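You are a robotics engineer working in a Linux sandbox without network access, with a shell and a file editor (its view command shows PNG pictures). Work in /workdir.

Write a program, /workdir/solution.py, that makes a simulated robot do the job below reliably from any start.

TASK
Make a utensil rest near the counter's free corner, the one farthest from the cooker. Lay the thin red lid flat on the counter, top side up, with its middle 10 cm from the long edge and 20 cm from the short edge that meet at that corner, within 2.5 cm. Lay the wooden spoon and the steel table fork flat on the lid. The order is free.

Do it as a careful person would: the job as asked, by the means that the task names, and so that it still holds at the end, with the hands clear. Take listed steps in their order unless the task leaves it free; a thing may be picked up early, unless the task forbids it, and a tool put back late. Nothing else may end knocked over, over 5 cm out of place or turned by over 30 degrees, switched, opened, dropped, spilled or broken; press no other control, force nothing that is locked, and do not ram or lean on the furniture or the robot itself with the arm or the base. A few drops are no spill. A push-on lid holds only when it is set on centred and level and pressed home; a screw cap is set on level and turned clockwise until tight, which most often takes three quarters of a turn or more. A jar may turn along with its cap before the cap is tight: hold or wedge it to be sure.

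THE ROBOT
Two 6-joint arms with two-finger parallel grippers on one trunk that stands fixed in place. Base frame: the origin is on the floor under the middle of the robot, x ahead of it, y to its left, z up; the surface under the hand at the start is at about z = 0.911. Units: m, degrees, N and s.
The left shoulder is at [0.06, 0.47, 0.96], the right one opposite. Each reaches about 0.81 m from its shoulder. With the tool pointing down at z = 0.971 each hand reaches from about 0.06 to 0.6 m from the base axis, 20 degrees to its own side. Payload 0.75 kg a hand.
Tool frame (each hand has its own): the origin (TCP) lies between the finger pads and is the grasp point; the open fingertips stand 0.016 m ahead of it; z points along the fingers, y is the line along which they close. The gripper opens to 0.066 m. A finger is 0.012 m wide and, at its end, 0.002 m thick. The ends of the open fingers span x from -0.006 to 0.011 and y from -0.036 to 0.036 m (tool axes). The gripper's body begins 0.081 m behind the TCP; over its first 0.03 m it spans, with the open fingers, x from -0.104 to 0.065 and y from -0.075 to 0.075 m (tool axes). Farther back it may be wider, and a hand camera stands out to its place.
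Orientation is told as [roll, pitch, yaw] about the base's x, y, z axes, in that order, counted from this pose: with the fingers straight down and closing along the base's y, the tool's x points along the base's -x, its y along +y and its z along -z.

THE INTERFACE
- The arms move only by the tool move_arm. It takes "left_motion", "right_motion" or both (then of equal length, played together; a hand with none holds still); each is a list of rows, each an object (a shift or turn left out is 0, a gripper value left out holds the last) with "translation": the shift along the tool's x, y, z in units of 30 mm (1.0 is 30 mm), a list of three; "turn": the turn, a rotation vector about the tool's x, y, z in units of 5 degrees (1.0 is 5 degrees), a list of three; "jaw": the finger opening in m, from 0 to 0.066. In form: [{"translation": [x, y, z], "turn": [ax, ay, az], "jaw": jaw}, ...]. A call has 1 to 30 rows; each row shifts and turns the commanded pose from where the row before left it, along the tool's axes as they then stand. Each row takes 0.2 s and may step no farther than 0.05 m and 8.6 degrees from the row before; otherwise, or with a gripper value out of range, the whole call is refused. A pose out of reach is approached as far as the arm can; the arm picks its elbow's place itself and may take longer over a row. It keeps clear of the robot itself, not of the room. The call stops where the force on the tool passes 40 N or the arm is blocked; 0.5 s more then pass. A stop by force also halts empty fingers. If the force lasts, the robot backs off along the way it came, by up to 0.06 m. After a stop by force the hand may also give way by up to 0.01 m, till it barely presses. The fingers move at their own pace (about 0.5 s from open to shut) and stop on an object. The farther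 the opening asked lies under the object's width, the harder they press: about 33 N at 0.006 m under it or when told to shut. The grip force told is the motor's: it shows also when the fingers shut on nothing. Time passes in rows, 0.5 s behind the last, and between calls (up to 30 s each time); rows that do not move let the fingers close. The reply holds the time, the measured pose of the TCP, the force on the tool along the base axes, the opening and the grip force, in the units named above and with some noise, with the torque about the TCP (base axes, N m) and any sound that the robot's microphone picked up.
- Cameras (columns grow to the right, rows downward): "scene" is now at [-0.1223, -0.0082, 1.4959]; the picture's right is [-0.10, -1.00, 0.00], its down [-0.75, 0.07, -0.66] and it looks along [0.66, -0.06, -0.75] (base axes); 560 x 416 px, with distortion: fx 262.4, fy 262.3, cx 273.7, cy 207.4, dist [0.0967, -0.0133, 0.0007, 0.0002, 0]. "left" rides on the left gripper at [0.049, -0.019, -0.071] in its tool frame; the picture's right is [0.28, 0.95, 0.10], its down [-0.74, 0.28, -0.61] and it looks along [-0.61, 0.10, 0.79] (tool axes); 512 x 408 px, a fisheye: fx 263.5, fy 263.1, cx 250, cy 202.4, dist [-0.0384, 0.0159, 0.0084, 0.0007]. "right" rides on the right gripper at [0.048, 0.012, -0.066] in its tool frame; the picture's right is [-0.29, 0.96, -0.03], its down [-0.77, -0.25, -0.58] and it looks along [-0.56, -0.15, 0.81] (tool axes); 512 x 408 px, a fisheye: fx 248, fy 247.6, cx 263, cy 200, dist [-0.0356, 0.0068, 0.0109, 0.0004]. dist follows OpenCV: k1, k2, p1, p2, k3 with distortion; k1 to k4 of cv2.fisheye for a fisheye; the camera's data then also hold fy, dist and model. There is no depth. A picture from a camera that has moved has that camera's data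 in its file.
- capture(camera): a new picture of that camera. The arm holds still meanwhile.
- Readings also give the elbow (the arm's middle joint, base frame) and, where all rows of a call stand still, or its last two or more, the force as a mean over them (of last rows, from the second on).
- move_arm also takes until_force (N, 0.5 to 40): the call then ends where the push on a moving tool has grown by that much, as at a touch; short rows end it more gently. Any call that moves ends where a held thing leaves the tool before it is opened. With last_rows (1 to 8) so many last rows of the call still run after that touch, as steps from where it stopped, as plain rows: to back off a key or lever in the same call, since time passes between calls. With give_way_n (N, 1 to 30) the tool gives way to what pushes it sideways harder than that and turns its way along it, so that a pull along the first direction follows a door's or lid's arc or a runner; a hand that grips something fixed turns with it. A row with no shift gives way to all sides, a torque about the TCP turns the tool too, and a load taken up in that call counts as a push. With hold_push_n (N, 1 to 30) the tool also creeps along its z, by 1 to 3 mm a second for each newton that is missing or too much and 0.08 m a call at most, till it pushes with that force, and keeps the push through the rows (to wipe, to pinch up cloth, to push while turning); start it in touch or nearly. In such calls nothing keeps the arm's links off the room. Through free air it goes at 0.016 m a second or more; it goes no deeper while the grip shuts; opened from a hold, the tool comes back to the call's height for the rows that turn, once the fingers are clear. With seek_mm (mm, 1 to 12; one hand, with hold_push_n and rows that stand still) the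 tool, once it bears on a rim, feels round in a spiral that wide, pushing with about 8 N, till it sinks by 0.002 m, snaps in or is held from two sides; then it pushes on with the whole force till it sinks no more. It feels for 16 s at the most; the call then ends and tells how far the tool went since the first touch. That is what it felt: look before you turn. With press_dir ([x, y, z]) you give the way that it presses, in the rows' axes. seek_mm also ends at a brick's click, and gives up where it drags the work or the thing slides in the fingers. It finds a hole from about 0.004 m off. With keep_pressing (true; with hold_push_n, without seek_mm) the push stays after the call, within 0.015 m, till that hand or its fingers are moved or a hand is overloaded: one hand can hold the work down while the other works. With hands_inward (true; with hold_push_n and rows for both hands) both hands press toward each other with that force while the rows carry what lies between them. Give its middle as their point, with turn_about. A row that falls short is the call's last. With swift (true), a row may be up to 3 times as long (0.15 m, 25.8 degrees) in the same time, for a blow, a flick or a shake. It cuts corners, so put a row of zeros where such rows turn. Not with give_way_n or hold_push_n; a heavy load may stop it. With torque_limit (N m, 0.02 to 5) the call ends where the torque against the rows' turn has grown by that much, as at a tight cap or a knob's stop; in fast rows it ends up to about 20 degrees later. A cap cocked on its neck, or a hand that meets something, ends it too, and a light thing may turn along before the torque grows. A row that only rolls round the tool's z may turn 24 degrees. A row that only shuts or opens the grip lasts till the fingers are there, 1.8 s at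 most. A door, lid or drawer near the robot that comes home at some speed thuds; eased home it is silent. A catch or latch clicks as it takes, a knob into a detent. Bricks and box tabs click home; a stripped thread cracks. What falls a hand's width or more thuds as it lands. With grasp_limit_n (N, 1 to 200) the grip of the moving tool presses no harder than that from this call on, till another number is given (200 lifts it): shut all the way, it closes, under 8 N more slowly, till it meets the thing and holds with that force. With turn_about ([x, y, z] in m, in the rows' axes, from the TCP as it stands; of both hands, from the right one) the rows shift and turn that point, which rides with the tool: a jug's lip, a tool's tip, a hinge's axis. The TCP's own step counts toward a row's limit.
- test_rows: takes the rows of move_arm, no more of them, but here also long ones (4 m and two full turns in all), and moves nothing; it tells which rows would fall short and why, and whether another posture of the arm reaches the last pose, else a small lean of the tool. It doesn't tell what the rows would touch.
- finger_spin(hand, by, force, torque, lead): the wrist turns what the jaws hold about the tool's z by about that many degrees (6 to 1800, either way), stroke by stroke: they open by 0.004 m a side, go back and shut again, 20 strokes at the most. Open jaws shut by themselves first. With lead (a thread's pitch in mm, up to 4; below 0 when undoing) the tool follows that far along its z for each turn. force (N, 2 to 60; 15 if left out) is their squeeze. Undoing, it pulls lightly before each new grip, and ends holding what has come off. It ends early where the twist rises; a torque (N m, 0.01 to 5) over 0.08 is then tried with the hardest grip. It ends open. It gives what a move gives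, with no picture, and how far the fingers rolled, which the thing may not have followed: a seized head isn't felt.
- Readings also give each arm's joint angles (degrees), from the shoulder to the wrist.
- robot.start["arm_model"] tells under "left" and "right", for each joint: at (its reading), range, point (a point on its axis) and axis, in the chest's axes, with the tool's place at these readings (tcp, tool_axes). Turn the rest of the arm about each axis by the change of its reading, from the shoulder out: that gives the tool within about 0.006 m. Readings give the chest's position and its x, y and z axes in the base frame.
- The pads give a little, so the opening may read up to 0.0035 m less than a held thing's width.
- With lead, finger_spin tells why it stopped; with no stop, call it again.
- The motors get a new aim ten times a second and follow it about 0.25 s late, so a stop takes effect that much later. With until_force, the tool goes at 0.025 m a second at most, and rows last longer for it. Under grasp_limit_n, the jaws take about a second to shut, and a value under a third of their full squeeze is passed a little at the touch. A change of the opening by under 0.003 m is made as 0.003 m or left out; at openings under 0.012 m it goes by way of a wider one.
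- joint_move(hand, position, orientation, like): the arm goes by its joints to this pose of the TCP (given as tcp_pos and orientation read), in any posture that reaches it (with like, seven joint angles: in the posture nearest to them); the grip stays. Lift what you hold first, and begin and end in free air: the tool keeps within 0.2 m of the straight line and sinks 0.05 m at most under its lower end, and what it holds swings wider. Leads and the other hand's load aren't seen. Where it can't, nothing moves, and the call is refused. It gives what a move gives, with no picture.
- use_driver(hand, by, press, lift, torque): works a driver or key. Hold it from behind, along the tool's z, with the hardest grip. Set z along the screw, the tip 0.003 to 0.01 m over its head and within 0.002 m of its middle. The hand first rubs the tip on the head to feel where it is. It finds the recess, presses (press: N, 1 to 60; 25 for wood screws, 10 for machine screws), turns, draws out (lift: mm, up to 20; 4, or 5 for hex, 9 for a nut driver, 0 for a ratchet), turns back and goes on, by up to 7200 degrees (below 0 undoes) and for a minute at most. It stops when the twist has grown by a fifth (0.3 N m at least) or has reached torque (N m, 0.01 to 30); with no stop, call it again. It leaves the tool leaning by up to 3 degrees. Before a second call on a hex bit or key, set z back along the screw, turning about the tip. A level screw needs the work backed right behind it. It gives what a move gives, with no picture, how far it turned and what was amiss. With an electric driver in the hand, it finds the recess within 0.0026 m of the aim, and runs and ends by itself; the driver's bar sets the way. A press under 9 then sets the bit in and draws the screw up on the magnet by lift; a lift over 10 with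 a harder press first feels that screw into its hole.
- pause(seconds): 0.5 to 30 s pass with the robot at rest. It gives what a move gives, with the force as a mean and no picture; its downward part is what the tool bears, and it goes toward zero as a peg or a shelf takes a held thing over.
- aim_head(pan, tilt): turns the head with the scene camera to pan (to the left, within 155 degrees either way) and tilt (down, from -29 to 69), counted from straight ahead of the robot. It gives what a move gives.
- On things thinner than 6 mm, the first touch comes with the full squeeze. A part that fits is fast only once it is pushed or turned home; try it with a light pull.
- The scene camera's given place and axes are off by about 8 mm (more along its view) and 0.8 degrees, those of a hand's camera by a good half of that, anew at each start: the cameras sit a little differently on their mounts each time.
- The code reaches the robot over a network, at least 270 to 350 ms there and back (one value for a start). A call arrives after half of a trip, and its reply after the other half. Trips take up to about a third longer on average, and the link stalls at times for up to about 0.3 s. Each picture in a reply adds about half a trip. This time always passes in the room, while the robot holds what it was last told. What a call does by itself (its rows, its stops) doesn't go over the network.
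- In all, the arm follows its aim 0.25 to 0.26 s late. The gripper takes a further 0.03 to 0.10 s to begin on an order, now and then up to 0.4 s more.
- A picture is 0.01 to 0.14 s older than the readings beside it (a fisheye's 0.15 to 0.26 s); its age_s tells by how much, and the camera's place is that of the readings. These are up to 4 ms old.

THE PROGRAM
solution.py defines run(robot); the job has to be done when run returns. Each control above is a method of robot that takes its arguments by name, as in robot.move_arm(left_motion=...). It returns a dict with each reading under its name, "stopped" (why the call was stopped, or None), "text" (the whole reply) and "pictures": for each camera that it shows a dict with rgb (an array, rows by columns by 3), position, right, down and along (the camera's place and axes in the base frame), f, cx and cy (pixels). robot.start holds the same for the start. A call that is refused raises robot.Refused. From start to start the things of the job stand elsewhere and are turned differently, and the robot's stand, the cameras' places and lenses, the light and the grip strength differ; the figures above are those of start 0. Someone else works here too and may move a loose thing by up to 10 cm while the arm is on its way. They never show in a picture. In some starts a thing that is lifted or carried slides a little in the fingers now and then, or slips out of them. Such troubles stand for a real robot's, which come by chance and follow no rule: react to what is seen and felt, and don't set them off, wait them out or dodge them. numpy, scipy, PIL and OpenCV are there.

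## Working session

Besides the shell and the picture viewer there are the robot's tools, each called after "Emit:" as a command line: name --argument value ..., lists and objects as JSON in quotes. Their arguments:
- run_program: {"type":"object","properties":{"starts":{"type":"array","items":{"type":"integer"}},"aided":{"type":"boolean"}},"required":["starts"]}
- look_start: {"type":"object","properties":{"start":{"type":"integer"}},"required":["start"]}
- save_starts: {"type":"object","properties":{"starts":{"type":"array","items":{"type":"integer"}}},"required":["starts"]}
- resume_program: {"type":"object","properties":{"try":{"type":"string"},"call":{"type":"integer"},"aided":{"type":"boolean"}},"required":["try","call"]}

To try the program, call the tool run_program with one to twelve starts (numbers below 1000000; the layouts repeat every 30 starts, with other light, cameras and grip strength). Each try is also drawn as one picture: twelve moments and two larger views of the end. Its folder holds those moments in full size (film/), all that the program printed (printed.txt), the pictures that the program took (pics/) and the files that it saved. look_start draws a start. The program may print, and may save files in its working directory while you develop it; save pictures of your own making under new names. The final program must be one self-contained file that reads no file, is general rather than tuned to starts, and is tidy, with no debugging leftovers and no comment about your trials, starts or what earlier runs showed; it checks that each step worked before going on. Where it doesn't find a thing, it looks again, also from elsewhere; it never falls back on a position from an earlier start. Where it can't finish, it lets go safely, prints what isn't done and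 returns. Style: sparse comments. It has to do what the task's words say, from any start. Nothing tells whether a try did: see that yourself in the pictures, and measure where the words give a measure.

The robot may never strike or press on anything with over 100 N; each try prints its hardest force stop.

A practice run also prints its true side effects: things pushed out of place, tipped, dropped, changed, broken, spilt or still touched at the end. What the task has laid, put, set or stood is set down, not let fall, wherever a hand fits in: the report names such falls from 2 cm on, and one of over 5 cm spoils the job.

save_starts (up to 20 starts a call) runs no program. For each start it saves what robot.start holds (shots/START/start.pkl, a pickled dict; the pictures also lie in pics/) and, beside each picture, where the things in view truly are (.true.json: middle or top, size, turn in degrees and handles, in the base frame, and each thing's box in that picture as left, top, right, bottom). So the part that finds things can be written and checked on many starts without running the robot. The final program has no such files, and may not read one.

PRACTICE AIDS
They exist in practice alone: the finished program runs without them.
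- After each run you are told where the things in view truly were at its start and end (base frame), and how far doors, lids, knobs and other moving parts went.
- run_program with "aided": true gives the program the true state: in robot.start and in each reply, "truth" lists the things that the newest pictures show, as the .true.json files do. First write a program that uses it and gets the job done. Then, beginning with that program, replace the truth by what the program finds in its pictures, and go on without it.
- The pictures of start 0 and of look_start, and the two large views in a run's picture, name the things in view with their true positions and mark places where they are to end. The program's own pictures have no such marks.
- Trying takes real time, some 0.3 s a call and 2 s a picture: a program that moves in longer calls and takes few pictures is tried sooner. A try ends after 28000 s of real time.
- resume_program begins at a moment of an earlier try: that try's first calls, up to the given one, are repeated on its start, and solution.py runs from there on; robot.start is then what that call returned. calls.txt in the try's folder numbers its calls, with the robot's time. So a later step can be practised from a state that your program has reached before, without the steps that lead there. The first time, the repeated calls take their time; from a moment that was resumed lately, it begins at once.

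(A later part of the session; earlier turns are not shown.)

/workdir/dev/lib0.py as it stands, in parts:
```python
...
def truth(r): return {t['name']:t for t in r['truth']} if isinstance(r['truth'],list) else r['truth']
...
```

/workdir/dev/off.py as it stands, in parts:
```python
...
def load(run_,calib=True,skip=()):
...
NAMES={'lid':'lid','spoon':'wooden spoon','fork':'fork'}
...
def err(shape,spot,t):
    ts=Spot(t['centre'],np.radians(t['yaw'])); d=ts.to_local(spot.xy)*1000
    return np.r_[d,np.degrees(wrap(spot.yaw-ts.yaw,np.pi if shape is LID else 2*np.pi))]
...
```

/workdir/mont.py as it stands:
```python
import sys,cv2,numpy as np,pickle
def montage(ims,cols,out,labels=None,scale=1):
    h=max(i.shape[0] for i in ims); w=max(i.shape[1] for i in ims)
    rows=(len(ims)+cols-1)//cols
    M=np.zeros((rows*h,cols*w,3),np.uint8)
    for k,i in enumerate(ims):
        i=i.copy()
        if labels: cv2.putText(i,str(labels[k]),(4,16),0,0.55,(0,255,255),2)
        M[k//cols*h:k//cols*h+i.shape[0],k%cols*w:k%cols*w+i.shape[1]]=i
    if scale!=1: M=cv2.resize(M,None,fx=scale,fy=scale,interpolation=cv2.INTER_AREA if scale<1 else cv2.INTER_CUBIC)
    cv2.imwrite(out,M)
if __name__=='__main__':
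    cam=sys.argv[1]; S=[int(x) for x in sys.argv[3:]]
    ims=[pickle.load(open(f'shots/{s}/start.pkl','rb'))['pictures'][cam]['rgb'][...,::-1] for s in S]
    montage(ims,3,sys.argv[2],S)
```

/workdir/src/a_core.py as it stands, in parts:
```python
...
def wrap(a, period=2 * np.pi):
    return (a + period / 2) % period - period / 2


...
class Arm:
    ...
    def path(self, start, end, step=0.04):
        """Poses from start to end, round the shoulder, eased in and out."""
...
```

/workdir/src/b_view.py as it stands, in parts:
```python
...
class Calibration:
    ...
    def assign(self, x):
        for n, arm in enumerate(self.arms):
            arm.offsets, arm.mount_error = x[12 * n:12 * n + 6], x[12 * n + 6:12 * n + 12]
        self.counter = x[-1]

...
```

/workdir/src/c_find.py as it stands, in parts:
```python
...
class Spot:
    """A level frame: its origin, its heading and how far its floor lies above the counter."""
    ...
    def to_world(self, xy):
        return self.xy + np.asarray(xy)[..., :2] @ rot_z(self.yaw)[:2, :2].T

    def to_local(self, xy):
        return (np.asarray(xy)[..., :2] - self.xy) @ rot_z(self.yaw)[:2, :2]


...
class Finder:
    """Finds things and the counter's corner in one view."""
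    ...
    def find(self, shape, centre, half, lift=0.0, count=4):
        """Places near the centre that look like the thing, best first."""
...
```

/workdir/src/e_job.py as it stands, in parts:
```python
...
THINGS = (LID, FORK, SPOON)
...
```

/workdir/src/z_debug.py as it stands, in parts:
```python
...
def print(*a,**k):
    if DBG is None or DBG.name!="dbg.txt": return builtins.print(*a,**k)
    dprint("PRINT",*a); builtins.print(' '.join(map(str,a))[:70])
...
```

```bash
cd /workdir && for r in 74 79; do grep -n -E "TR|STOPPED|SOUND|== pick|tilt (1[0-9]|[2-9][0-9])" runs/022_start$r/dbg.txt | cut -c1-190 | tail -22; echo; done; cat dev/tr.py; cat dl.sh
```

```text
71:  TROUBLE in advance the left arm stopped: stopped in row 7 (left hand): the held thing left the tool; the commanded pose is now the measured one
93:[55] == pick left lid 
121:[71] == pick left fork 
164:[92] == pick left fork 
220:[159] STOPPED stopped in row 4 (left hand): the held thing left the tool; the commanded pose is now the measured one
222:TR the left arm stopped: stopped in row 4 (left hand): the held thing left the tool; the commanded pose is now the measured one
239:[166] == pick left fork 
252:[179] STOPPED stopped in row 10 (left hand): the held thing left the tool; the commanded pose is now the measured one
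254:TR the left arm stopped: stopped in row 10 (left hand): the held thing left the tool; the commanded pose is now the measured one
271:[186] == pick left fork 
280:[194] STOPPED stopped in row 1 (left hand): the held thing left the tool; the commanded pose is now the measured one
282:TR the left arm stopped: stopped in row 1 (left hand): the held thing left the tool; the commanded pose is now the measured one
298:[201] == pick left fork 
326:TR shifted
343:[238] == pick left fork 
387:TR missed
393:    [293] find fork half 0.14 (0.306,0.303,107° l0.0 s0.09) seen 0.26 size 1.12 next [0.08, 0.08] err [-195.   11.] 40° tilt 90 z [0.931, 0.962]
394:    [293] find fork half 0.14 (0.321,0.307,106° l0.025 s0.10) seen 0.40 size 0.90 next [0.08, 0.08] err [-185.   -1.] 39° tilt 90 z [0.931, 0.962]
397:    [295] find fork half 0.14 (0.330,0.583,81° l0.0 s0.12) seen 1.00 size 0.88 next [0.11, 0.11] err [72. 99.] 14° tilt 90 z [0.931, 0.962]
398:    [295] find fork half 0.14 (0.338,0.604,82° l0.025 s0.11) seen 0.92 size 0.88 next [0.1, 0.07] err [ 95. 100.] 15° tilt 90 z [0.931, 0.962]
399:  TROUBLE in locate the fork is not where it was
400:TR the fork is not where it was

299:[188] STOPPED stopped in row 4 (right hand): the held thing left the tool; the commanded pose is now the measured one
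301:TR the right arm stopped: stopped in row 4 (right hand): the held thing left the tool; the commanded pose is now the measured one
319:[195] == pick right fork 
331:TR missed
348:[212] == pick right fork 
380:TR shifted
396:[254] == pick right fork 
408:TR shifted
416:    [269] find fork half 0.14 (0.325,-0.349,-140° l0.0 s0.64) seen 1.00 size 1.00 next [0.14, 0.1] err [10.  7.] -0° tilt 12 z [0.938, 0.967]
417:    [269] find fork half 0.14 (0.320,-0.343,-141° l0.025 s0.66) seen 1.00 size 0.88 next [0.16, 0.09] err [10. -1.] -1° tilt 12 z [0.938, 0.967]
422:    [271] find fork half 0.12 (0.326,-0.350,-140° l0.0 s0.65) seen 1.00 size 0.98 next [0.23, 0.15] err [10.  8.] -0° tilt 12 z [0.938, 0.967]
423:    [271] find fork half 0.12 (0.320,-0.343,-141° l0.025 s0.65) seen 1.00 size 0.88 next [0.34, 0.19] err [10. -1.] -1° tilt 12 z [0.938, 0.967]
425:[271] == pick right fork 
427:    [273] track fork half 0.02 (0.325,-0.338,-140° l0.025 s0.62) seen 0.91 size 0.88 next [] err [ 3. -1.] 0° tilt 12 z [0.938, 0.967]
432:  TROUBLE in pick the fingers missed the fork
434:TR the fingers missed the fork
443:    [282] find fork half 0.14 (0.254,-0.273,94° l0.0 s0.10) seen 0.62 size 0.88 next [0.1, 0.08] err [  3. -89.] -135° tilt 95 z [0.932, 0.969]
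444:    [282] find fork half 0.14 (0.228,-0.442,-86° l0.025 s0.10) seen 0.74 size 1.09 next [0.1, 0.08] err [147.   3.] 45° tilt 95 z [0.932, 0.969]
448:    [284] find fork half 0.14 (0.263,-0.481,89° l0.0 s0.14) seen 1.00 size 0.88 next [0.12, 0.12] err [154.  54.] -140° tilt 95 z [0.932, 0.969]
449:    [284] find fork half 0.14 (0.262,-0.476,89° l0.025 s0.13) seen 1.00 size 0.88 next [0.11, 0.11] err [151.  51.] -140° tilt 95 z [0.932, 0.969]
450:  TROUBLE in locate the fork is not where it was
451:TR the fork is not where it was

import pickle,sys
L=pickle.load(open(f'/workdir/runs/{sys.argv[1]}/log.pkl','rb')); last={}
for i in range(int(sys.argv[2]),min(len(L),int(sys.argv[3])+1)):
    n,k,r=L[i]
    for t in r.get('truth') or []:
        if t['name'] in('lid','fork','wooden spoon'):
            s=(t['centre'],t['yaw'],t['tilt'],t['foot_top_z'])
            if last.get(t['name'])!=s: print(i,n,t['name'],*s)
            last[t['name']]=s
#!/bin/bash
# dl.sh run from to : debug lines between two call numbers
awk -v a=$2 -v b=$3 '{ if (match($0,/\[[0-9]+\]/) && RSTART<8) n=substr($0,RSTART+1,RLENGTH-2)+0; if (n>=a && n<=b) print }' /workdir/runs/$1/dbg.txt | sed -E 's/ +/ /g; s/\[ /[/g; s/ \]/]/g' | cut -c1-${4:-170}
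```

```bash
cd /workdir && python3 dev/tr.py 022_start74 278 293 | grep fork; echo; python3 dev/tr.py 022_start79 255 282; ./dl.sh 022_start79 254 280; python3 - <<'E'
import pickle
for r in (74,79):
    T=pickle.load(open(f'/workdir/runs/022_start{r}/trials.pkl','rb'))
    print([(o['after']['tilt'],o['again']['tilt'],round(o['gap']*1000,1)) for o in T])
E
```

```text
278 move_arm fork [0.438, 0.466, 0.947] 77.0 2 [0.933, 0.961]
279 move_arm fork [0.438, 0.466, 0.947] 76.0 2 [0.933, 0.961]
280 move_arm fork [0.438, 0.466, 0.963] 76.0 2 [0.95, 0.977]
281 move_arm fork [0.402, 0.471, 0.962] 77.0 2 [0.948, 0.976]
282 move_arm fork [0.401, 0.471, 0.95] 77.0 1 [0.938, 0.962]
283 move_arm fork [0.401, 0.47, 0.947] 74.0 4 [0.933, 0.962]
284 move_arm fork [0.401, 0.47, 0.948] 76.0 5 [0.933, 0.962]
285 move_arm fork [0.402, 0.47, 0.964] 76.0 5 [0.949, 0.978]
286 move_arm fork [0.395, 0.478, 0.962] 74.0 5 [0.948, 0.976]
287 move_arm fork [0.396, 0.479, 0.95] 74.0 5 [0.936, 0.964]
288 move_arm fork [0.398, 0.477, 0.948] 71.0 5 [0.933, 0.962]
289 move_arm fork [0.393, 0.478, 0.951] 68.0 89 [0.938, 0.963]
290 move_arm fork [0.393, 0.478, 0.947] 67.0 90 [0.931, 0.962]

255 move_arm lid [0.346, -0.354, 0.934] -142.0 0 [0.925, 0.942]
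255 move_arm wooden spoon [0.583, -0.523, 0.923] -138.0 0 [0.915, 0.931]
255 move_arm fork [0.341, -0.32, 0.951] -136.0 9 [0.938, 0.965]
259 move_arm lid [0.346, -0.354, 0.936] -142.0 7 [0.923, 0.95]
259 move_arm fork [0.34, -0.318, 0.95] -136.0 3 [0.937, 0.964]
260 move_arm lid [0.347, -0.358, 0.939] -145.0 15 [0.919, 0.96]
260 move_arm fork [0.34, -0.319, 0.947] -135.0 12 [0.929, 0.965]
261 joint_move lid [0.347, -0.36, 0.934] -147.0 0 [0.925, 0.942]
261 joint_move fork [0.341, -0.319, 0.966] -135.0 12 [0.948, 0.984]
262 move_arm fork [0.323, -0.334, 0.962] -138.0 12 [0.944, 0.98]
263 move_arm lid [0.347, -0.36, 0.935] -147.0 2 [0.924, 0.945]
263 move_arm fork [0.324, -0.334, 0.954] -138.0 12 [0.937, 0.97]
264 move_arm lid [0.347, -0.361, 0.934] -147.0 0 [0.925, 0.942]
264 move_arm fork [0.326, -0.336, 0.952] -136.0 10 [0.939, 0.966]
265 move_arm lid [0.344, -0.361, 0.935] -149.0 3 [0.924, 0.946]
265 move_arm fork [0.325, -0.334, 0.952] -140.0 7 [0.939, 0.966]
266 move_arm lid [0.345, -0.362, 0.934] -149.0 0 [0.925, 0.942]
266 move_arm fork [0.328, -0.337, 0.952] -140.0 12 [0.938, 0.967]
276 move_arm lid [0.344, -0.362, 0.937] -149.0 7 [0.922, 0.951]
276 move_arm fork [0.327, -0.334, 0.951] -141.0 5 [0.938, 0.965]
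277 move_arm lid [0.344, -0.362, 0.934] -146.0 0 [0.925, 0.942]
277 move_arm fork [0.328, -0.333, 0.952] -135.0 88 [0.933, 0.97]
278 move_arm lid [0.341, -0.357, 0.935] -144.0 3 [0.924, 0.946]
278 move_arm fork [0.324, -0.329, 0.95] -132.0 98 [0.93, 0.97]
280 move_arm lid [0.341, -0.357, 0.934] -143.0 0 [0.925, 0.942]
280 move_arm fork [0.323, -0.329, 0.95] -131.0 95 [0.932, 0.969]
 [254] find lid half 0.12 (0.349,-0.352,38° l0.0 s0.75) seen 1.00 size 1.01 next [0.14, 0.14] err [-3. 0.] 0° tilt 0 z [0.925, 0.942]
 [254] find fork half 0.12 (0.349,-0.324,-135° l0.0 s0.61) seen 1.00 size 1.08 next [0.11, 0.11] err [-3. 8.] 1° tilt 9 z [0.938, 0.965]
 [254] find fork half 0.12 (0.341,-0.319,-135° l0.025 s0.61) seen 1.00 size 0.98 next [0.11, 0.11] err [-1. -1.] 1° tilt 9 z [0.938, 0.965]
 done [] lid at [0.2216 0.0944] fork [15. 31.] -174°
[254] == pick right fork 
[255] trace t=562 right [0.3514 -0.3081 0.9951] err [-0.6 0. 0.3] [-0.1 -0.1 -0.1] F [0.4, 1.7, 6.1] gap 0.066 slack 35
 [256] track fork half 0.02 (0.340,-0.321,-136° l0.025 s0.53) seen 0.83 size 0.98 next [] err [1. -1.] -0° tilt 9 z [0.938, 0.965]
[257] trace t=565 right [0.3507 -0.3104 0.976] err [0.3 -0.3 1.2] [0.1 0. 0.1] F [0.0, 0.0, 6.6] gap 0.03 slack 32
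[258] trace t=566 right [0.3503 -0.3105 0.9592] err [-0.1 -0.4 1.4] [-0. 0.1 -0.1] F [0.6, 0.7, 5.8] gap 0.03 slack 29
[259] press t=569 right [0.3508 -0.3104 0.955] err [0.4 -0.3 -2.8] [0.1 0. -0.1] F [-0.5, -0.5, 9.9] gap 0.03 slack 29
[260] grip t=571 right [0.3502 -0.3104 0.9531] err [-0.6 0. -1.9] [-0.1 -0.3 0.] F [-2.5, -1.3, 5.0] gap 0.0066 slack 29
[261] anchor t=572 right [0.3508 -0.3106 0.9721] err [0. -0.2 -0.9] [-0.1 0. 0.] F [1.6, 2.2, -8.9] gap 0.0066 slack 31
 cal right [0. 0. 0.1 0.4 -0.9 -1.] [1.8 1.2 1.1] [-0.4 0.4 -0.1] z 0.9137 pairs 79 n 4520 med 0.38 in 1.0
[262] trace t=575 right [0.3339 -0.3268 0.9685] err [-0.3 -0.4 -0.3] [-0.1 -0.1 0.1] F [11.3, 7.7, 1.7] gap 0.0066 slack 26
[263] trace t=576 right [0.335 -0.3267 0.9601] err [0.8 -0.3 1.8] [0.1 -0.1 -0.1] F [0.4, 0.2, 7.2] gap 0.0066 slack 25
[265] grip t=582 right [0.3341 -0.327 0.9595] err [-0.1 -0.5 1.2] [0.1 0. -0.] F [0.7, 1.0, 0.7] gap 0.0065 slack 25
TR shifted
[265] == let_go right
[266] grip t=584 right [0.334 -0.327 0.9595] err [-0.2 -0.5 1.2] [0. 0.1 -0.] F [-3.7, -1.3, -3.2] gap 0.0223 slack 25
[267] trace t=586 right [0.3347 -0.3268 1.0176] err [0.5 -0.4 -0.6] [-0.1 0.1 -0.1] F [1.8, 1.5, -8.5] gap 0.0223 slack 34
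[267] == locate right fork
[268] trace t=590 right [0.3264 -0.332 1.0913] err [-0.7 -0.9 1.9] [0. -0.1 0.1] F [0.5, 1.8, -8.4] gap 0.0658 slack 28
 [269] track lid half 0.035 (0.347,-0.361,31° l0.0 s0.67) seen 0.98 size 1.01 next [] err [-2. 0.] 0° tilt 0 z [0.925, 0.942]
 [269] track spoon half 0.035 (0.583,-0.520,-139° l0.0 s0.45) seen 1.00 size 1.01 next [] err [-2. -2.] -1° tilt 0 z [0.915, 0.931]
 [269] find fork half 0.14 (0.325,-0.349,-140° l0.0 s0.64) seen 1.00 size 1.00 next [0.14, 0.1] err [10. 7.] -0° tilt 12 z [0.938, 0.967]
 [269] find fork half 0.14 (0.320,-0.343,-141° l0.025 s0.66) seen 1.00 size 0.88 next [0.16, 0.09] err [10. -1.] -1° tilt 12 z [0.938, 0.967]
[269] == inspect right
[270] trace t=594 right [0.3148 -0.2864 1.1394] err [1.1 -0.6 1.5] [0.3 -0.2 -0.5] F [-8.6, -7.7, -10.4] gap 0.0658 slack 19
 corner (0.248,-0.134,-88° l0.0 s0.75)
 [271] find lid half 0.12 (0.347,-0.361,32° l0.0 s0.77) seen 1.00 size 1.01 next [0.15, 0.14] err [-2. -0.] 1° tilt 0 z [0.925, 0.942]
 [271] find fork half 0.12 (0.326,-0.350,-140° l0.0 s0.65) seen 1.00 size 0.98 next [0.23, 0.15] err [10. 8.] -0° tilt 12 z [0.938, 0.967]
 [271] find fork half 0.12 (0.320,-0.343,-141° l0.025 s0.65) seen 1.00 size 0.88 next [0.34, 0.19] err [10. -1.] -1° tilt 12 z [0.938, 0.967]
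 done [] lid at [0.2302 0.0909] fork [-13. 29.] -172°
[271] == pick right fork 
[272] trace t=598 right [0.3328 -0.3337 0.9948] err [1.4 -0.3 0.] [-0. 0.2 0.1] F [0.4, 1.1, 5.2] gap 0.0658 slack 29
 [273] track fork half 0.02 (0.325,-0.338,-140° l0.025 s0.62) seen 0.91 size 0.88 next [] err [3. -1.] 0° tilt 12 z [0.938, 0.967]
[274] trace t=600 right [0.3362 -0.3286 0.976] err [-0.2 -0.1 1.2] [0.1 -0.1 0.] F [0.5, -0.9, 6.2] gap 0.0298 slack 27
[275] trace t=602 right [0.3367 -0.3282 0.959] err [0.3 0.4 1.2] [0.1 -0.1 0.1] F [1.2, 0.3, 7.3] gap 0.0298 slack 25
[276] press t=605 right [0.337 -0.3279 0.9545] err [0.6 0.7 -3.2] [0.2 -0.3 0.2] F [-1.4, -2.7, 8.0] gap 0.03 slack 25
[277] grip t=606 right [0.3378 -0.3278 0.9538] err [0.8 0.1 -0.7] [-0.1 0. 0.] F [1.1, 0.0, 5.3] gap 0.0019 slack 25
 TROUBLE in pick the fingers missed the fork
 cal right [0. 0. 0.1 0.4 -0.9 -1.] [1.8 1.2 1.1] [-0.4 0.4 -0.1] z 0.9138 pairs 85 n 4787 med 0.38 in 1.0
TR the fingers missed the fork
[277] == let_go right
[278] grip t=609 right [0.338 -0.3281 0.9539] err [1. -0.2 -0.6] [-0.2 -0. 0.] F [-1.4, -1.0, -0.8] gap 0.0166 slack 25
[279] anchor t=610 right [0.338 -0.3281 0.954] err [1. -0.2 -0.5] [-0.2 -0. 0.] F [4.4, 0.2, 6.7] gap 0.0168 slack 25
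[280] trace t=612 right [0.3369 -0.3281 1.0139] err [0. -0.2 -0.6] [-0.1 0. 0.3] F [2.5, 1.8, -8.5] gap 0.0178 slack 33
[280] == locate right fork
[(2, 2, 6.5), (0, 0, 6.5), (2, 2, 6.1), (3, 1, 4.4), (2, 2, 6.1), (2, 2, 5.8), (7, 7, 5.8), (2, 2, 5.8), (1, 1, 5.8), (13, 9, 5.4), (0, 1, 5.8), (2, 2, 5.8), (1, 2, 6.1), (0, 0, 6.8), (2, 2, 6.5), (2, 2, 6.8), (9, 1, 4.8), (2, 2, 6.5), (3, 3, 4.8), (1, 1, 6.5), (1, 1, 6.5), (1, 1, 6.5), (1, 1, 6.5), (1, 2, 6.5), (2, 2, 6.5), (4, 5, 6.5), (5, 89, 0.0)]
[(2, 2, 7.2), (7, 7, 7.0), (10, 12, 7.0), (1, 1, 7.2), (6, 6, 6.9), (1, 1, 7.0), (1, 1, 7.0), (7, 6, 6.7), (0, 1, 6.7), (6, 6, 6.7), (1, 1, 7.0), (0, 0, 0.0), (5, 5, 6.9), (2, 2, 7.0), (0, 0, 6.9), (9, 6, 6.7), (10, 10, 6.7), (9, 9, 6.7), (10, 7, 6.5)]
```

```bash
cd /workdir && grep -l "press(" dev/e*.py; cat dev/e12.py; cat dev/off.py; cat dev/a13.py; ls runs | tr '\n' ' '; du -sh runs; df -h /workdir | tail -1
```

```text
dev/e12.py
dev/e7.py
dev/e_job_old.py

def main(robot):
    job=Job(robot)
    for s in (LID,SPOON,FORK): job.attempt(job.search,s)
    rng=np.random.default_rng(int(abs(robot.start['left_tcp_pos'][0])*1e4))
    for shape,alongs in ((SPOON,[0.107,0.107,0.02,-0.12]),(FORK,[0.047,0.047,-0.082,-0.082,-0.03])):
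      for n,along in enumerate(alongs):
        try:
            spot=job.spots[shape]; arm=job.nearest_arm(spot.to_world([along,0]))
            if np.linalg.norm(spot.to_world([along,0])-arm.shoulder[:2])>0.71: along=alongs[3]
            job.locate(arm,shape); spot=job.spots[shape]; xy=spot.to_world([along,0])
            heading=arm.to_polar(np.append(xy,0),DOWNWARD)[0]; out=np.append(direction(heading),0)
            top={0.107:0.006,0.047:0.003,0.02:0.012,-0.12:0.011,-0.082:0.003,-0.03:0.008}[along]
            for lean in (36,42,48):
                R=arm.from_polar([heading,0,0,0,-np.radians(lean),0])[1]
                p=np.append(xy,job.counter+top)+0.003*out-R@[0.006,0,TIP]
                if arm.slack(p,R)>14: break
            if arm.slack(p,R)<2: continue
            job.travel(arm,p+0.04*UP,R,jaw=0.0)
            arm.move(p+0.015*UP,R,0.015); arm.settle(); t0=robot.truth[NAMES[shape.name]]
            arm.move(p+0.004*UP,R,0.015)
            arm.press([{}]*8,3); t1=robot.truth[NAMES[shape.name]]; p1=arm.pose()[0]; z=p1[2]-p[2]+top
            if n%2: arm.press([{'translation':(R.T@-out*0.01/0.03).tolist()}]*4,3)
            else: arm.move(p1-0.04*out-0.004*UP,R,0.01) if 0 else (arm.anchor(),arm.trace([(p1-d*out-0.005*UP,R) for d in np.linspace(0.002,0.04,7)]))
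            t2=robot.truth[NAMES[shape.name]]; p2=arm.pose()[0]; F=np.linalg.norm(arm.reply[arm.side+'_force'])
            arm.lift(0.03); t3=robot.truth[NAMES[shape.name]]
            w=lambda t: Spot(t['centre'],np.radians(t['yaw'])).to_world([along,0]); fr=Spot(w(t0),heading+np.pi)
            dprint('DRAG',shape.name,along,'push' if n%2 else 'pos','ang',round(np.degrees(wrap(spot.yaw-heading))),'lean',lean,'r',np.linalg.norm(xy-arm.shoulder[:2]).round(3),'tip z',round(z*1000,1),round((p2[2]-p[2]+top)*1000,1),'tool',round((p1-p2)@out*1000),'thing',*[np.round(fr.to_local(w(t))*1000) for t in(t1,t2,t3)],'tilt',[t['tilt'] for t in(t0,t1,t2,t3)],'F',round(F))
        except Trouble as t: dprint('DRAG failed',t)
import sys,pickle,time,glob,os
sys.path.insert(0,'/workdir')
from mont import montage
for f_ in sorted(glob.glob('/workdir/src/[a-y]_*.py'))+['/workdir/src/z_debug.py']: exec(compile(open(f_).read(),f_,'exec'))
def load(run_,calib=True,skip=()):
    L=pickle.load(open(f'/workdir/runs/{run_}/log.pkl','rb'))
    class R_: start=L[0][2]
    arms=[Arm(R_,s) for s in('left','right')]; cal=Calibration(arms); V=[]; T={}; last=L[0][2]
    for i,(n,k,r) in enumerate(L):
        T=dict(T)
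        for t in r.get('truth') or []: T[t['name']]=t
        if 'left_tcp_pos' in r: last=r
        if n=='capture':
            c=k['camera']; v=View(r['pictures'][c],None if c=='scene' else arms[c=='right']); v.truth=T; v.i=i; v.cam=c; v.last=last; v.seen={t['name'] for t in r.get('truth') or []}; V.append(v)
            if calib and c!='scene' and last[c+'_finger_gap']>0.06 and i not in skip and last[c+'_joint angles'][3]>20: cal.add_view(v)
    return arms,cal,V
def bgr(x): return np.clip(x,0,255).astype(np.uint8)[...,::-1].copy()
def plane(v,o,eu,ev,nu,nv,res):
    P=np.array(o)+(np.arange(nv)-nv/2)[:,None,None]*res*np.array(ev)+(np.arange(nu)-nu/2)[None,:,None]*res*np.array(eu)
    im=bgr(cv2.remap(v.rgb,*v.project(P),cv2.INTER_CUBIC))
    s=int(round(0.01/res)); im[nv//2%s::s,nu//2%s::s]=(255,0,0); im[nv//2,::3]=(0,255,0); im[::3,nu//2]=(0,255,0)
    return im
def dataset(sel=None):
    D=pickle.load(open('/workdir/dev/cache.pkl','rb'))
    for run_,d in D.items():
        if sel and int(run_.split('start')[1]) not in sel: continue
        if 'laminate counter' not in d['T']: continue
        arms,cal,V=load(run_,False); cal.assign(d['x'])
        for v in V: v.tag=d['tags'][v.i]
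        cal.views=[v for v in V if v.arm]
        yield int(run_.split('start')[1]),arms,cal,V,d['T']
def true_corner(T):
    c=T['laminate counter']; u=direction(np.radians(c['yaw'])); v=np.array([-u[1],u[0]])
    return np.array(c['top'][:2])-0.80*u-0.39*v,np.radians(c['yaw']),c['top'][2]
NAMES={'lid':'lid','spoon':'wooden spoon','fork':'fork'}
def draw(im,v,shape,spot,counter,col=(0,255,0),k=1):
    P=np.c_[spot.to_world(shape.outline*spot.size),counter+spot.lift+shape.outline[:,2]]
    for a,b in zip(*v.project(P)):
        a,b=int(round((a+.5)*k-.5)),int(round((b+.5)*k-.5))
        if 0<=a<im.shape[1] and 0<=b<im.shape[0]: im[b,a]=col
def err(shape,spot,t):
    ts=Spot(t['centre'],np.radians(t['yaw'])); d=ts.to_local(spot.xy)*1000
    return np.r_[d,np.degrees(wrap(spot.yaw-ts.yaw,np.pi if shape is LID else 2*np.pi))]
def crop(v,img,shape,spot,counter,nu=460,nv=150,res=0.0008):
    y=spot.yaw; z=counter+spot.lift+shape.outline[:,2].mean(); c=np.r_[spot.xy,z]
    P=c+(np.arange(nv)-nv/2)[:,None,None]*res*np.r_[direction(y-np.pi/2),0]+(np.arange(nu)-nu/2)[None,:,None]*res*np.r_[direction(y),0]
    im=bgr(cv2.remap(img,*v.project(P),cv2.INTER_LINEAR))
    Q=np.c_[spot.to_world(shape.outline*spot.size),counter+spot.lift+shape.outline[:,2]]; o=v.pose()[0]
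    Q=o+(Q-o)*((z-o[2])/(Q[:,2]-o[2]))[:,None]
    for a,b in spot.to_local(Q)/res:
        a,b=int(round(nu/2+a)),int(round(nv/2-b))
        if 0<=a<nu and 0<=b<nv: im[b,a]=(0,255,0)
    return im
exec(open('/workdir/dev/off.py').read())
for run in sys.argv[1:]:
  R=[]
  for f in sorted(glob.glob(f'/workdir/runs/{run}_*/trials.pkl')):
    O=pickle.load(open(f,'rb'))
    for o,n in zip(O,O[1:]):
        fin=n['cmd'][4]+o['cmd'][3]-o['cmd'][4]
        if abs(abs(fin)-o['after']['tilt'])>3 : fin=n['cmd'][4]
        if abs(abs(fin)-o['after']['tilt'])>4: continue
        l,s=o['lid'],o['after']; y=np.radians(l['yaw']); fl=abs(wrap(y-np.radians(s['yaw'])))>1.6
        R.append((o.get('V',0),o['cmd'][3],fin,Spot(l['centre'],y+np.pi*fl).to_local(s['centre'])[1]*1000,o.get('h',0)*1000))
  R=np.array(R)
  for Vs in ((0,1),(2,3)):
    S=R[np.isin(R[:,0],Vs)]; S=S[np.argsort(S[:,1])]
    print(run,Vs,' '.join(f"{r[1]:.0f}>{r[2]:.0f}"+(f"(y{r[3]:.0f},h{r[4]:.0f})" if abs(r[2])>6 and Vs[0] else '') for r in S)); print()
004_start0 005_start0 006_start0 007_start0 008_start0 009_start0 009_start11 009_start8 010_start14 010_start24 011_start14 011_start24 012_start61 012_start62 012_start63 012_start64 012_start65 012_start66 012_start67 012_start68 012_start69 012_start70 012_start71 012_start72 013_start73 013_start74 013_start75 013_start76 013_start77 013_start79 013_start80 013_start81 013_start84 013_start85 013_start87 013_start88 014_start0 014_start14 014_start73 015_start61 015_start64 015_start68 015_start69 015_start87 015_start88 016_start64 016_start68 016_start87 017_start61 017_start64 017_start68 017_start69 017_start87 017_start88 018_start74 018_start79 018_start84 018_start87 019_start74 019_start79 019_start84 019_start87 020_start74 020_start79 020_start84 020_start87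 021_start68 021_start69 021_start81 021_start88 022_start74 022_start79 1.5G	runs
/dev/vda        252G  3.0G   79G   4% /
```

View /workdir/runs/013_start74/film.png

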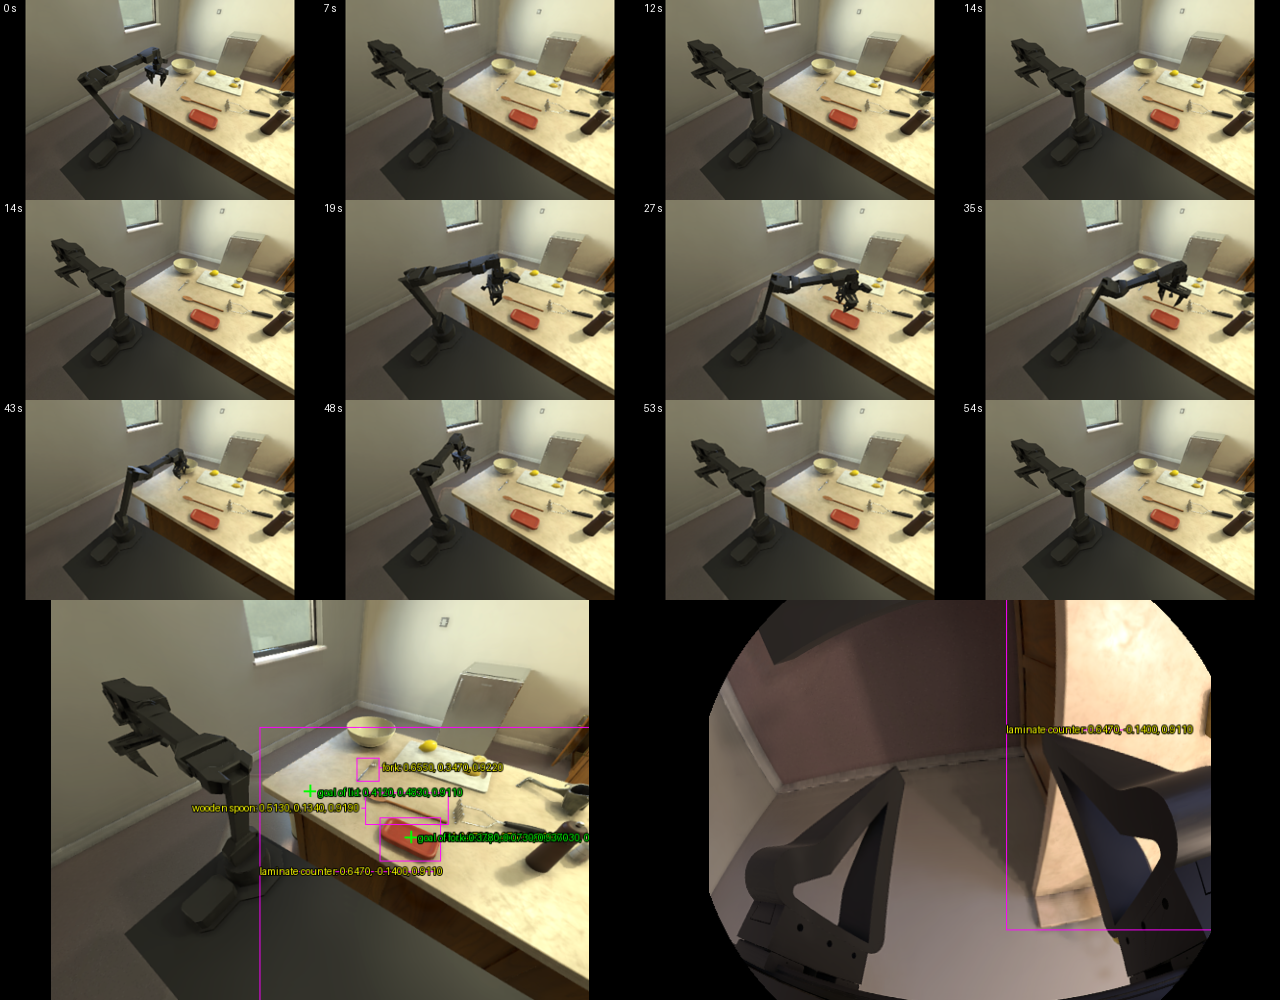

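```bash
cd /workdir && time python3 dev/t9.py
```

```text
61 1 lid:r~ 4.8 [0 0°] | lid:l 2.2 [-25 36°] | fork:l~ 6.6 [5 38°R] | fork:l 0.0 [-15 0°] | spoon:l 1.4 [43 24°] 1s
62 2 lid:r 0.2 [2 12°] | fork:r 0.4 [2 18°] | spoon:r~ 7.6 [41 22°R] | spoon:r 0.2 [22 12°] 1s
63 3 lid:r 0.0 [0 0°] | fork:r 3.5 [-35 42°] | spoon:r 0.1 [21 6°] 0s
64 4 lid:r 2.2 [25 42°] | fork:l~ 8.5 [3 31°R] | fork:l 0.1 [-16 6°] | spoon:r 3.0 [45 42°] 1s
66 6 lid:l 3.3 [-78 42°] | fork:l 3.6 [-50 42°] | spoon:l 2.1 [45 42°] 0s
67 7 lid:r 4.2 [45 36°] | fork:l~ 5.1 [-16 15°R] | fork:l 0.4 [-15 0°] | spoon:l 2.2 [44 30°] 1s
68 8 lid:r 0.9 [23 24°] | fork:l 2.6 [-35 42°] | spoon:l 10.7 [-125 42°] 1s
69 9 lid:r~ 3.2 [1 6°] | lid:l 0.4 [-2 18°] | !!no way was found to move the fork | spoon:r~ 6.2 [45 42°R] | spoon:l 0.6 [-22 18°] 1s
70 10 lid:r 0.2 [2 12°] | fork:r 2.4 [5 36°] | spoon:r 0.2 [22 12°] 0s
71 11 lid:r 0.5 [2 18°] | fork:l 1.1 [4 30°] | spoon:r 0.6 [42 12°] 0s
72 12 lid:l 1.2 [-23 24°] | fork:l 0.3 [2 12°] | spoon:l 2.8 [-84 30°] 0s
73 13 lid:l 0.6 [-22 18°] | fork:l 0.1 [1 6°] | spoon:l 0.5 [-22 12°] 0s
74 14 lid:l 0.0 [0 0°] | fork:l 0.6 [-17 18°] | spoon:l 0.1 [41 6°] 0s
75 15 spoon:l~ 10.2 [-125 42°R] | lid:r~ 3.6 [0 0°] | lid:l 0.9 [-23 24°] | fork:l 1.1 [3 24°] | spoon:l 0.2 [-1 6°] 1s
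76 16 lid:r 2.6 [25 42°] | fork:l 0.8 [-18 24°] | spoon:r 3.4 [-65 42°] 0s
77 17 lid:l 0.2 [-2 12°] | fork:l~ 9.2 [-48 31°R] | fork:l 0.0 [-15 0°] | spoon:l 0.9 [43 24°] 1s
79 19 lid:r 0.1 [0 0°] | fork:r 0.5 [-32 12°] | spoon:r 0.1 [20 0°] 0s
80 20 lid:l 2.1 [-25 36°] | fork:l~ 7.8 [-50 38°R] | fork:l 0.0 [-15 0°] | spoon:l 2.1 [45 36°] 1s
81 21 lid:r 0.2 [2 12°] | fork:l 1.4 [-34 30°] | !!no way was found to move the spoon 0s
84 24 lid:l 0.0 [0 0°] | fork:l 1.2 [-48 24°] | spoon:l 0.1 [20 0°] 0s
85 25 lid:l 0.0 [0 0°] | fork:l 2.6 [-50 42°] | spoon:l~ 4.8 [-1 15°R] | spoon:l 0.0 [20 0°] 1s
87 27 lid:l 0.2 [-2 12°] | !!no way was found to move the fork | spoon:l 0.5 [-2 12°] 0s
88 28 lid:r~ 7.6 [45 42°] | lid:l 0.9 [3 24°] | fork:r~ 9.4 [5 44°R] | fork:l 0.3 [-32 12°] | spoon:l 2.8 [-65 36°] 1s
real	0m23.638s
user	0m23.658s
sys	0m0.304s
```

```bash
cd /workdir && grep -h DRAG runs/021_*/dbg.txt | grep push | cut -c1-170; cat > dev/a15.py <<'E'
exec(open('/workdir/dev/off.py').read())
for f in sorted(glob.glob('/workdir/runs/021_*/log.pkl')):
    L=pickle.load(open(f,'rb')); T={}
    for i,(n,k,r) in enumerate(L):
        B=dict(T)
        for t in r.get('truth') or []: T[t['name']]=t
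        rows=k.get('left_motion') or k.get('right_motion')
        if k.get('hold_push_n') and 'translation' in rows[0]:
            side='left' if 'left_motion' in k else 'right'
            for nm in('fork','wooden spoon'):
                a,b=B[nm],T[nm]
                if a['centre']!=b['centre']:
                    A=Spot(a['centre'],np.radians(a['yaw'])); Bq=Spot(b['centre'],np.radians(b['yaw']))
                    al=Bq.to_local(r[side+'_tcp_pos'])[0]
                    al=min([0.107,0.02,-0.12] if nm!='fork' else [0.047,-0.082,-0.03],key=lambda s:abs(s-al))
                    d=A.to_local(Bq.to_world([al,0]))-[al,0]
                    dy=wrap(Bq.yaw-A.yaw)
                    print(f[-11:-8],nm,al,np.round(d*1000),'dyaw',round(np.degrees(dy)),'pivot dist',round(d[1]/dy,3) if dy else None)
E
python3 dev/a15.py
```

```text
DRAG spoon 0.107 push ang -108 lean 36 r 0.66 tip z 6.7 6.8 tool 36 thing [-1.  1.] [35.  0.] [39. -0.] tilt [0, 14, 13, 13] F 24
DRAG spoon -0.12 push ang -129 lean 48 r 0.692 tip z 12.5 11.6 tool 35 thing [ 2. -2.] [39. -4.] [42. -4.] tilt [13, 20, 20, 11] F 25
DRAG fork -0.082 push ang 3 lean 36 r 0.604 tip z 6.3 6.2 tool 36 thing [0. 0.] [36. -1.] [38. -1.] tilt [0, 0, 1, 0] F 19
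DRAG spoon 0.107 push ang -147 lean 36 r 0.571 tip z 8.5 7.9 tool 36 thing [-2.  1.] [32.  3.] [36.  1.] tilt [0, 2, 2, 0] F 19
DRAG fork -0.082 push ang 44 lean 36 r 0.636 tip z 4.7 4.4 tool 36 thing [-2.  1.] [35. -0.] [38. -0.] tilt [0, 0, 2, 0] F 23
DRAG fork -0.082 push ang 29 lean 36 r 0.564 tip z 4.0 3.3 tool 35 thing [-1.  0.] [32. -0.] [32.  1.] tilt [0, 1, 5, 0] F 21
DRAG spoon -0.12 push ang -16 lean 36 r 0.605 tip z 14.5 14.4 tool 36 thing [-1.  0.] [34. -0.] [38. -2.] tilt [0, 0, 7, 1] F 22
DRAG fork 0.047 push ang -121 lean 36 r 0.635 tip z 9.7 8.1 tool 36 thing [-1.  1.] [28. -1.] [30. -1.] tilt [0, 0, 0, 0] F 24
DRAG fork -0.082 push ang -123 lean 36 r 0.644 tip z 4.8 4.7 tool 37 thing [-1. -1.] [35. -0.] [38.  0.] tilt [0, 1, 1, 0] F 25
t68 wooden spoon 0.107 [ 12. -34.] dyaw -1 pivot dist 1.923
t68 wooden spoon -0.12 [ 22. -29.] dyaw 1 pivot dist -1.689
t68 fork -0.082 [-36.   2.] dyaw 0 pivot dist None
t69 wooden spoon 0.107 [ 29. -16.] dyaw -3 pivot dist 0.314
t69 fork -0.082 [-26.  26.] dyaw -3 pivot dist -0.502
t69 fork -0.082 [-29.  17.] dyaw -1 pivot dist -0.97
t88 wooden spoon -0.12 [-34. -10.] dyaw 0 pivot dist None
t88 fork 0.047 [ 14. -26.] dyaw -2 pivot dist 0.735
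t88 fork -0.082 [ 21. -30.] dyaw 5 pivot dist -0.343
```

```bash
cd /workdir && for f in t6 t7 t8 t10 v1 v3; do echo "--- $f"; cat dev/$f.py | cut -c1-260; done
```

```text
--- t6
from off import *
for s,arms,cal,V,T in dataset():
    k,y,z=true_corner(T); K=Spot(k,y); out=[]
    for v in [v for v in V if v.tag=='scene'][:2]+[v for v in V if v.tag=='corner']:
        t0=time.time(); F=Finder(v,cal.counter)
        c=F.find_corner(c,(0.06,0.06),4) if v.arm else F.find_corner(Spot([0.33,0.2],-np.pi/2),(0.95,0.15),14)
        out.append('%5.0f %4.0f %4.1f sc %.2f'%(*K.to_local(c.xy)*1000,np.degrees(c.yaw-y),c.score))
    print(s,' | '.join(out),'%.2fs'%(time.time()-t0), V[0].last['head pan, tilt'])
--- t7
from off import *
np.set_printoptions(precision=2,suppress=True,linewidth=150)
for d in sorted(glob.glob('../runs/01[23]_*'))[:8]:
    L=pickle.load(open(d+'/log.pkl','rb'))
    class R_: start=L[0][2]
    for side in('left','right'):
        A=Arm(R_,side); p,R=A.read_pose(); q=A.inverse(p,R); X=[];Y=[];Q=[]; trace=[]
        for n,k,r in L:
            if n!='move_arm' or side+'_motion' not in k: continue
            seg=[]
            for row in k[side+'_motion']:
                p=p+R@np.array(row.get('translation',[0,0,0]))*0.03; R=R@turn(np.radians(5*np.array(row.get('turn',[0,0,0])))); seg.append(A.inverse(p,R))
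            A.reply=r; trace.append((np.array(seg),A.read_joints()))
        if len(trace)<6: continue
        out=[]
        for j in range(6):
            best=None
            for f in np.radians(np.arange(0.02,2.5,0.04)):
                x=q[j]; res=[];G=[]
                for seg,rd in trace:
                    for a in seg[:,j]: x=np.clip(x,a-f,a+f)
                    res.append(rd[j]-x); a=seg[-1]; G.append([1,np.sin(a[1])] if j==1 else [1])
                c,*_=np.linalg.lstsq(np.array(G),np.array(res),rcond=None); e=np.std(res-np.array(G)@c)
                if best is None or e<best[0]: best=(e,f,c)
            out.append('f%.2f %s e%.2f'%(np.degrees(best[1]),np.degrees(best[2]),np.degrees(best[0])))
        print(d[-2:],side[0],' | '.join(out))
--- t8
from off import *
ims=[];lab=[]
for s,arms,cal,V,T in dataset():
    v=[v for v in V if v.tag=='scene'][-1]; F=Finder(v,COUNTER_GUESS); G=Terrain.GRID
    J=Job(arms[0].robot); J.scene=F; K=J.corner=J.rough_corner=F.find_corner(Spot([0.33, 0.2], -np.pi / 2), (0.95, 0.15), 14)
    ok=[J.sight(F,sh,K.to_world([0.45,0.26]),(0.28,0.46),sure=1.1) and np.linalg.norm(J.spots[sh].xy-V[1].truth[NAMES[sh.name]]['centre'][:2]).round(2).item() for sh in(LID,SPOON)]
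    self=J; shape=FORK
    def promise(spot):
        far = np.linalg.norm(spot.xy - self.nearest_arm(spot.xy).shoulder[:2])
        taken = any(overlap((shape, spot), thing, 0.0) for thing in self.spots.items())
        return spot.score - 2 * max(far - 0.72, 0) - 0.3 * taken - 0.4 * self.scene.runs_on(shape, spot)
    guesses = self.scene.find(shape, self.corner.to_world([0.45, 0.26]), (0.28, 0.46), count=12); places=[]
    for guess in sorted(guesses, key=promise, reverse=True):
        if on_counter(self.corner, guess.xy, 0.03) and all(np.linalg.norm(guess.xy - p.xy) > 0.08 for p in places): places.append(guess)
    print(s,ok,[('%.2f'%promise(p),'T' if np.linalg.norm(p.xy-T['fork']['centre'][:2])<0.07 else K.to_local(p.xy).round(2).tolist()) for p in places[:3]])
    J.spots[FORK]=Spot(T['fork']['centre'],np.radians(T['fork']['yaw'])); J.map_clutter(); H=J.clutter.heights
    im=bgr(v.flatten(v.rgb,G,cal.counter)); col=cv2.applyColorMap(np.clip(H*2000,0,255).astype(np.uint8),cv2.COLORMAP_JET); im[H>0]=(0.45*im+0.55*col)[H>0]
    i,j=G.index(K.xy).astype(int); im=im[i-8:i+125,max(j-180,0):j+8][::-1,::-1]
    ims.append(cv2.resize(im,None,fx=2,fy=2)); lab.append(s)
montage(ims,5,'../v/a.png',lab,0.75)
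--- t10
exec(open('/workdir/dev/off.py').read())
import json
def rep(n,arms,T,z):
    out=[]
    for s in THINGS:
        if NAMES[s.name] not in T: out.append(s.name+' ?'); continue
        t=T[NAMES[s.name]]; spot=Spot(t['centre'],np.radians(t['yaw'])); g=GRASPS[s]
        o=[]
        for a in arms:
            sl=a.slack(*g.pose(spot,z)); d=spot.xy-a.shoulder[:2]
            o.append((round(sl.max()),a.side[0],round(float(np.linalg.norm(d)),2),round(float(np.degrees(wrap(spot.yaw-np.arctan2(d[1],d[0])))))))
        out.append(f'{s.name} '+str(max(o,key=lambda x:(x[0],-x[2]))))
    print(n,n%30,*out)
for n,arms,cal,V,T in dataset(): rep(n,arms,T,cal.counter)
for s in sorted(int(x) for x in os.listdir('shots')):
    T={}
    for c in ['left','right','scene']:
        for t in json.load(open(f'shots/{s}/pics/000_{c}.true.json'))['things']: T[t['name']]=t
    class R_: start=pickle.load(open(f'shots/{s}/start.pkl','rb'))
    rep(s,[Arm(R_,x) for x in('left','right')],T,0.911)
print(R_.start['arm_model']['left'])
--- v1
exec(open('/workdir/dev/off.py').read())
# usage: v1.py run:i,i,i run:i ...   draws logged finds
ims=[];lab=[]
for a in sys.argv[1:]:
    run_,ii=a.split(':'); run_=os.path.basename(glob.glob(f'/workdir/runs/{run_}')[0]); arms,cal,V=load(run_,False); L=pickle.load(open(f'/workdir/runs/{run_}/log.pkl','rb'))
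    for i in map(int,ii.split(',')):
        v=[v for v in V if v.i==i][0]; im=bgr(v.rgb); t=''
        for name,c,half,lift,yaw,F,x in L[i][1].get('finds',[]):
            cal.assign(x); sh={s.name:s for s in THINGS}[name]; xy,y,sz,sc=F[0]
            if sc>0.13: draw(im,v,sh,Spot(xy,y,lift,sz),cal.counter,(0,255,0) if not lift else (255,255,0)); t+=f' {name[0]}{sc:.2f}'
        if v.arm:
            h=Finder(v,cal.counter).hidden; im[h^ndi.binary_erosion(h)]=(255,0,255)
        ims.append(im); lab.append(f'{run_[9:]}:{i}'+t)
montage(ims,3,'/workdir/v/a.png',lab)
--- v3
exec(open('/workdir/dev/off.py').read())
# last hand picture of each run, rectified round the lid
ims=[];lab=[]
for run_ in sys.argv[1:]:
    arms,cal,V=load(run_,False); L=pickle.load(open(f'/workdir/runs/{run_}/log.pkl','rb'))
    v=[v for v in V if v.arm][-1]; cal.assign(L[v.i][1]['cal']); t=v.truth['lid']; s=v.truth['wooden spoon']; y=np.radians(t['yaw'])
    if abs(wrap(y-np.radians(s['yaw'])))>1.6: y+=np.pi
    ims.append(plane(v,[*t['centre'][:2],t['foot_top_z'][1]],np.r_[direction(y),0],np.r_[direction(y-np.pi/2),0],640,260,0.00055))
    lab.append(f"{run_} tilt {s['tilt']} {np.round(Spot(t['centre'],y).to_local(s['centre'])*1000)} dz {1000*(s['centre'][2]-t['centre'][2]):.0f} lid {t['size'][:2]}")
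montage(ims,2,'/workdir/v/a.png',lab)
```

```bash
cd /workdir && cp -r src dev/src_v1 && cat > dev/b1.py <<'E'
exec(open('/workdir/dev/off.py').read())
# benchmark: logged finds re-run; usage b1.py out.pkl run-glob...
out={}
for pat in sys.argv[2:]:
  for d in sorted(glob.glob(f'/workdir/runs/{pat}')):
    run_=os.path.basename(d); arms,cal,V=load(run_,False); L=pickle.load(open(d+'/log.pkl','rb'))
    for v in V:
        k=L[v.i][1]; names={f[0] for f in k.get('finds',[]) if f[1]=='find' or f[2]==0.02}-{'fork'}
        if not names: continue
        cal.assign(k['finds'][0][6]); F=Finder(v,cal.counter)
        for nm in names:
            t=v.truth.get(NAMES[nm]); sh={s.name:s for s in THINGS}[nm]
            if not t or NAMES[nm] not in v.seen: continue
            lift=0.025 if t['foot_top_z'][0]-cal.counter>0.016 and nm!='lid' else 0.0
            t0=time.time(); f=F.find(sh,np.array(t['centre'][:2]),0.1,lift); e=err(sh,f[0],t)
            out[run_,v.i,nm]=(v.cam,f[0].score,f[1].score,e,f[0].size,time.time()-t0,t['tilt'],lift)
pickle.dump(out,open(sys.argv[1],'wb'))
E
cat > dev/b2.py <<'E'
import pickle,sys,numpy as np
np.set_printoptions(precision=2,suppress=True,linewidth=160)
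for f in sys.argv[1:]:
    D=pickle.load(open(f,'rb')); print(f)
    for nm in('lid','spoon'):
        for sc in(True,False):
            S=[v for k,v in D.items() if k[2]==nm and (v[0]=='scene')==sc]
            E=np.array([v[3] for v in S])
            print(' ',nm,'scene' if sc else 'hand ',len(S),'score',np.percentile([v[1] for v in S],[0,5,15,50,100]),'second',np.percentile([v[2] for v in S],[50,90,100]),'|err| med',np.median(abs(E),0),'p90',np.percentile(abs(E),90,axis=0),'size',np.percentile([v[4] for v in S],[5,50,95]),'t %.2f'%np.mean([v[5] for v in S]))
E
time python3 dev/b1.py /tmp/base.pkl '01[457]_*' '021_*' && python3 dev/b2.py /tmp/base.pkl
```

```text
Traceback (most recent call last):
  File "/workdir/dev/b1.py", line 8, in <module>
    k=L[v.i][1]; names={f[0] for f in k.get('finds',[]) if f[1]=='find' or f[2]==0.02}-{'fork'}
                                                           ^^^^^^^^^^^^
ValueError: The truth value of an array with more than one element is ambiguous. Use a.any() or a.all()

real	0m0.569s
user	0m0.655s
sys	0m0.113s
```

```bash
cd /workdir && sed -i "s/ if f\[1\]=='find' or f\[2\]==0.02}/ if not isinstance(f[1],str) or f[1]=='find' or f[2]==0.02}/" dev/b1.py && time python3 dev/b1.py /tmp/base.pkl '01[457]_*' '021_*' && python3 dev/b2.py /tmp/base.pkl
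```

```text
Traceback (most recent call last):
  File "/workdir/dev/b1.py", line 16, in <module>
    out[run_,v.i,nm]=(v.cam,f[0].score,f[1].score,e,f[0].size,time.time()-t0,t['tilt'],lift)
                                       ~^^^
IndexError: list index out of range

real	0m0.814s
user	0m0.951s
sys	0m0.064s
```

```bash
cd /workdir && sed -i "s/f\[1\].score,e/f[1].score if len(f)>1 else 0,e/" dev/b1.py && time python3 dev/b1.py /tmp/base.pkl '01[457]_*' '021_*' && python3 dev/b2.py /tmp/base.pkl
```

```text
/tmp/base.pkl
  lid scene 19 score [0.8  0.81 0.81 0.84 0.9 ] second [0.07 0.23 0.26] |err| med [10.04  2.13  0.28] p90 [22.06 12.95  0.87] size [0.95 1.   1.03] t 0.04
  lid hand  95 score [0.25 0.32 0.44 0.63 0.94] second [0.2  0.29 0.39] |err| med [4.5  4.12 0.79] p90 [7.98 7.42 1.59] size [1.01 1.02 1.05] t 0.05
  spoon scene 19 score [0.53 0.59 0.66 0.73 0.84] second [0.11 0.18 0.41] |err| med [7.61 8.18 0.64] p90 [15.07 22.5   1.46] size [0.96 0.99 1.01] t 0.08
  spoon hand  68 score [0.2  0.31 0.35 0.71 0.94] second [0.35 0.45 0.55] |err| med [6.29 4.89 0.43] p90 [42.46 14.69  1.44] size [0.92 0.99 1.05] t 0.09
real	0m16.317s
user	0m16.110s
sys	0m0.384s
```

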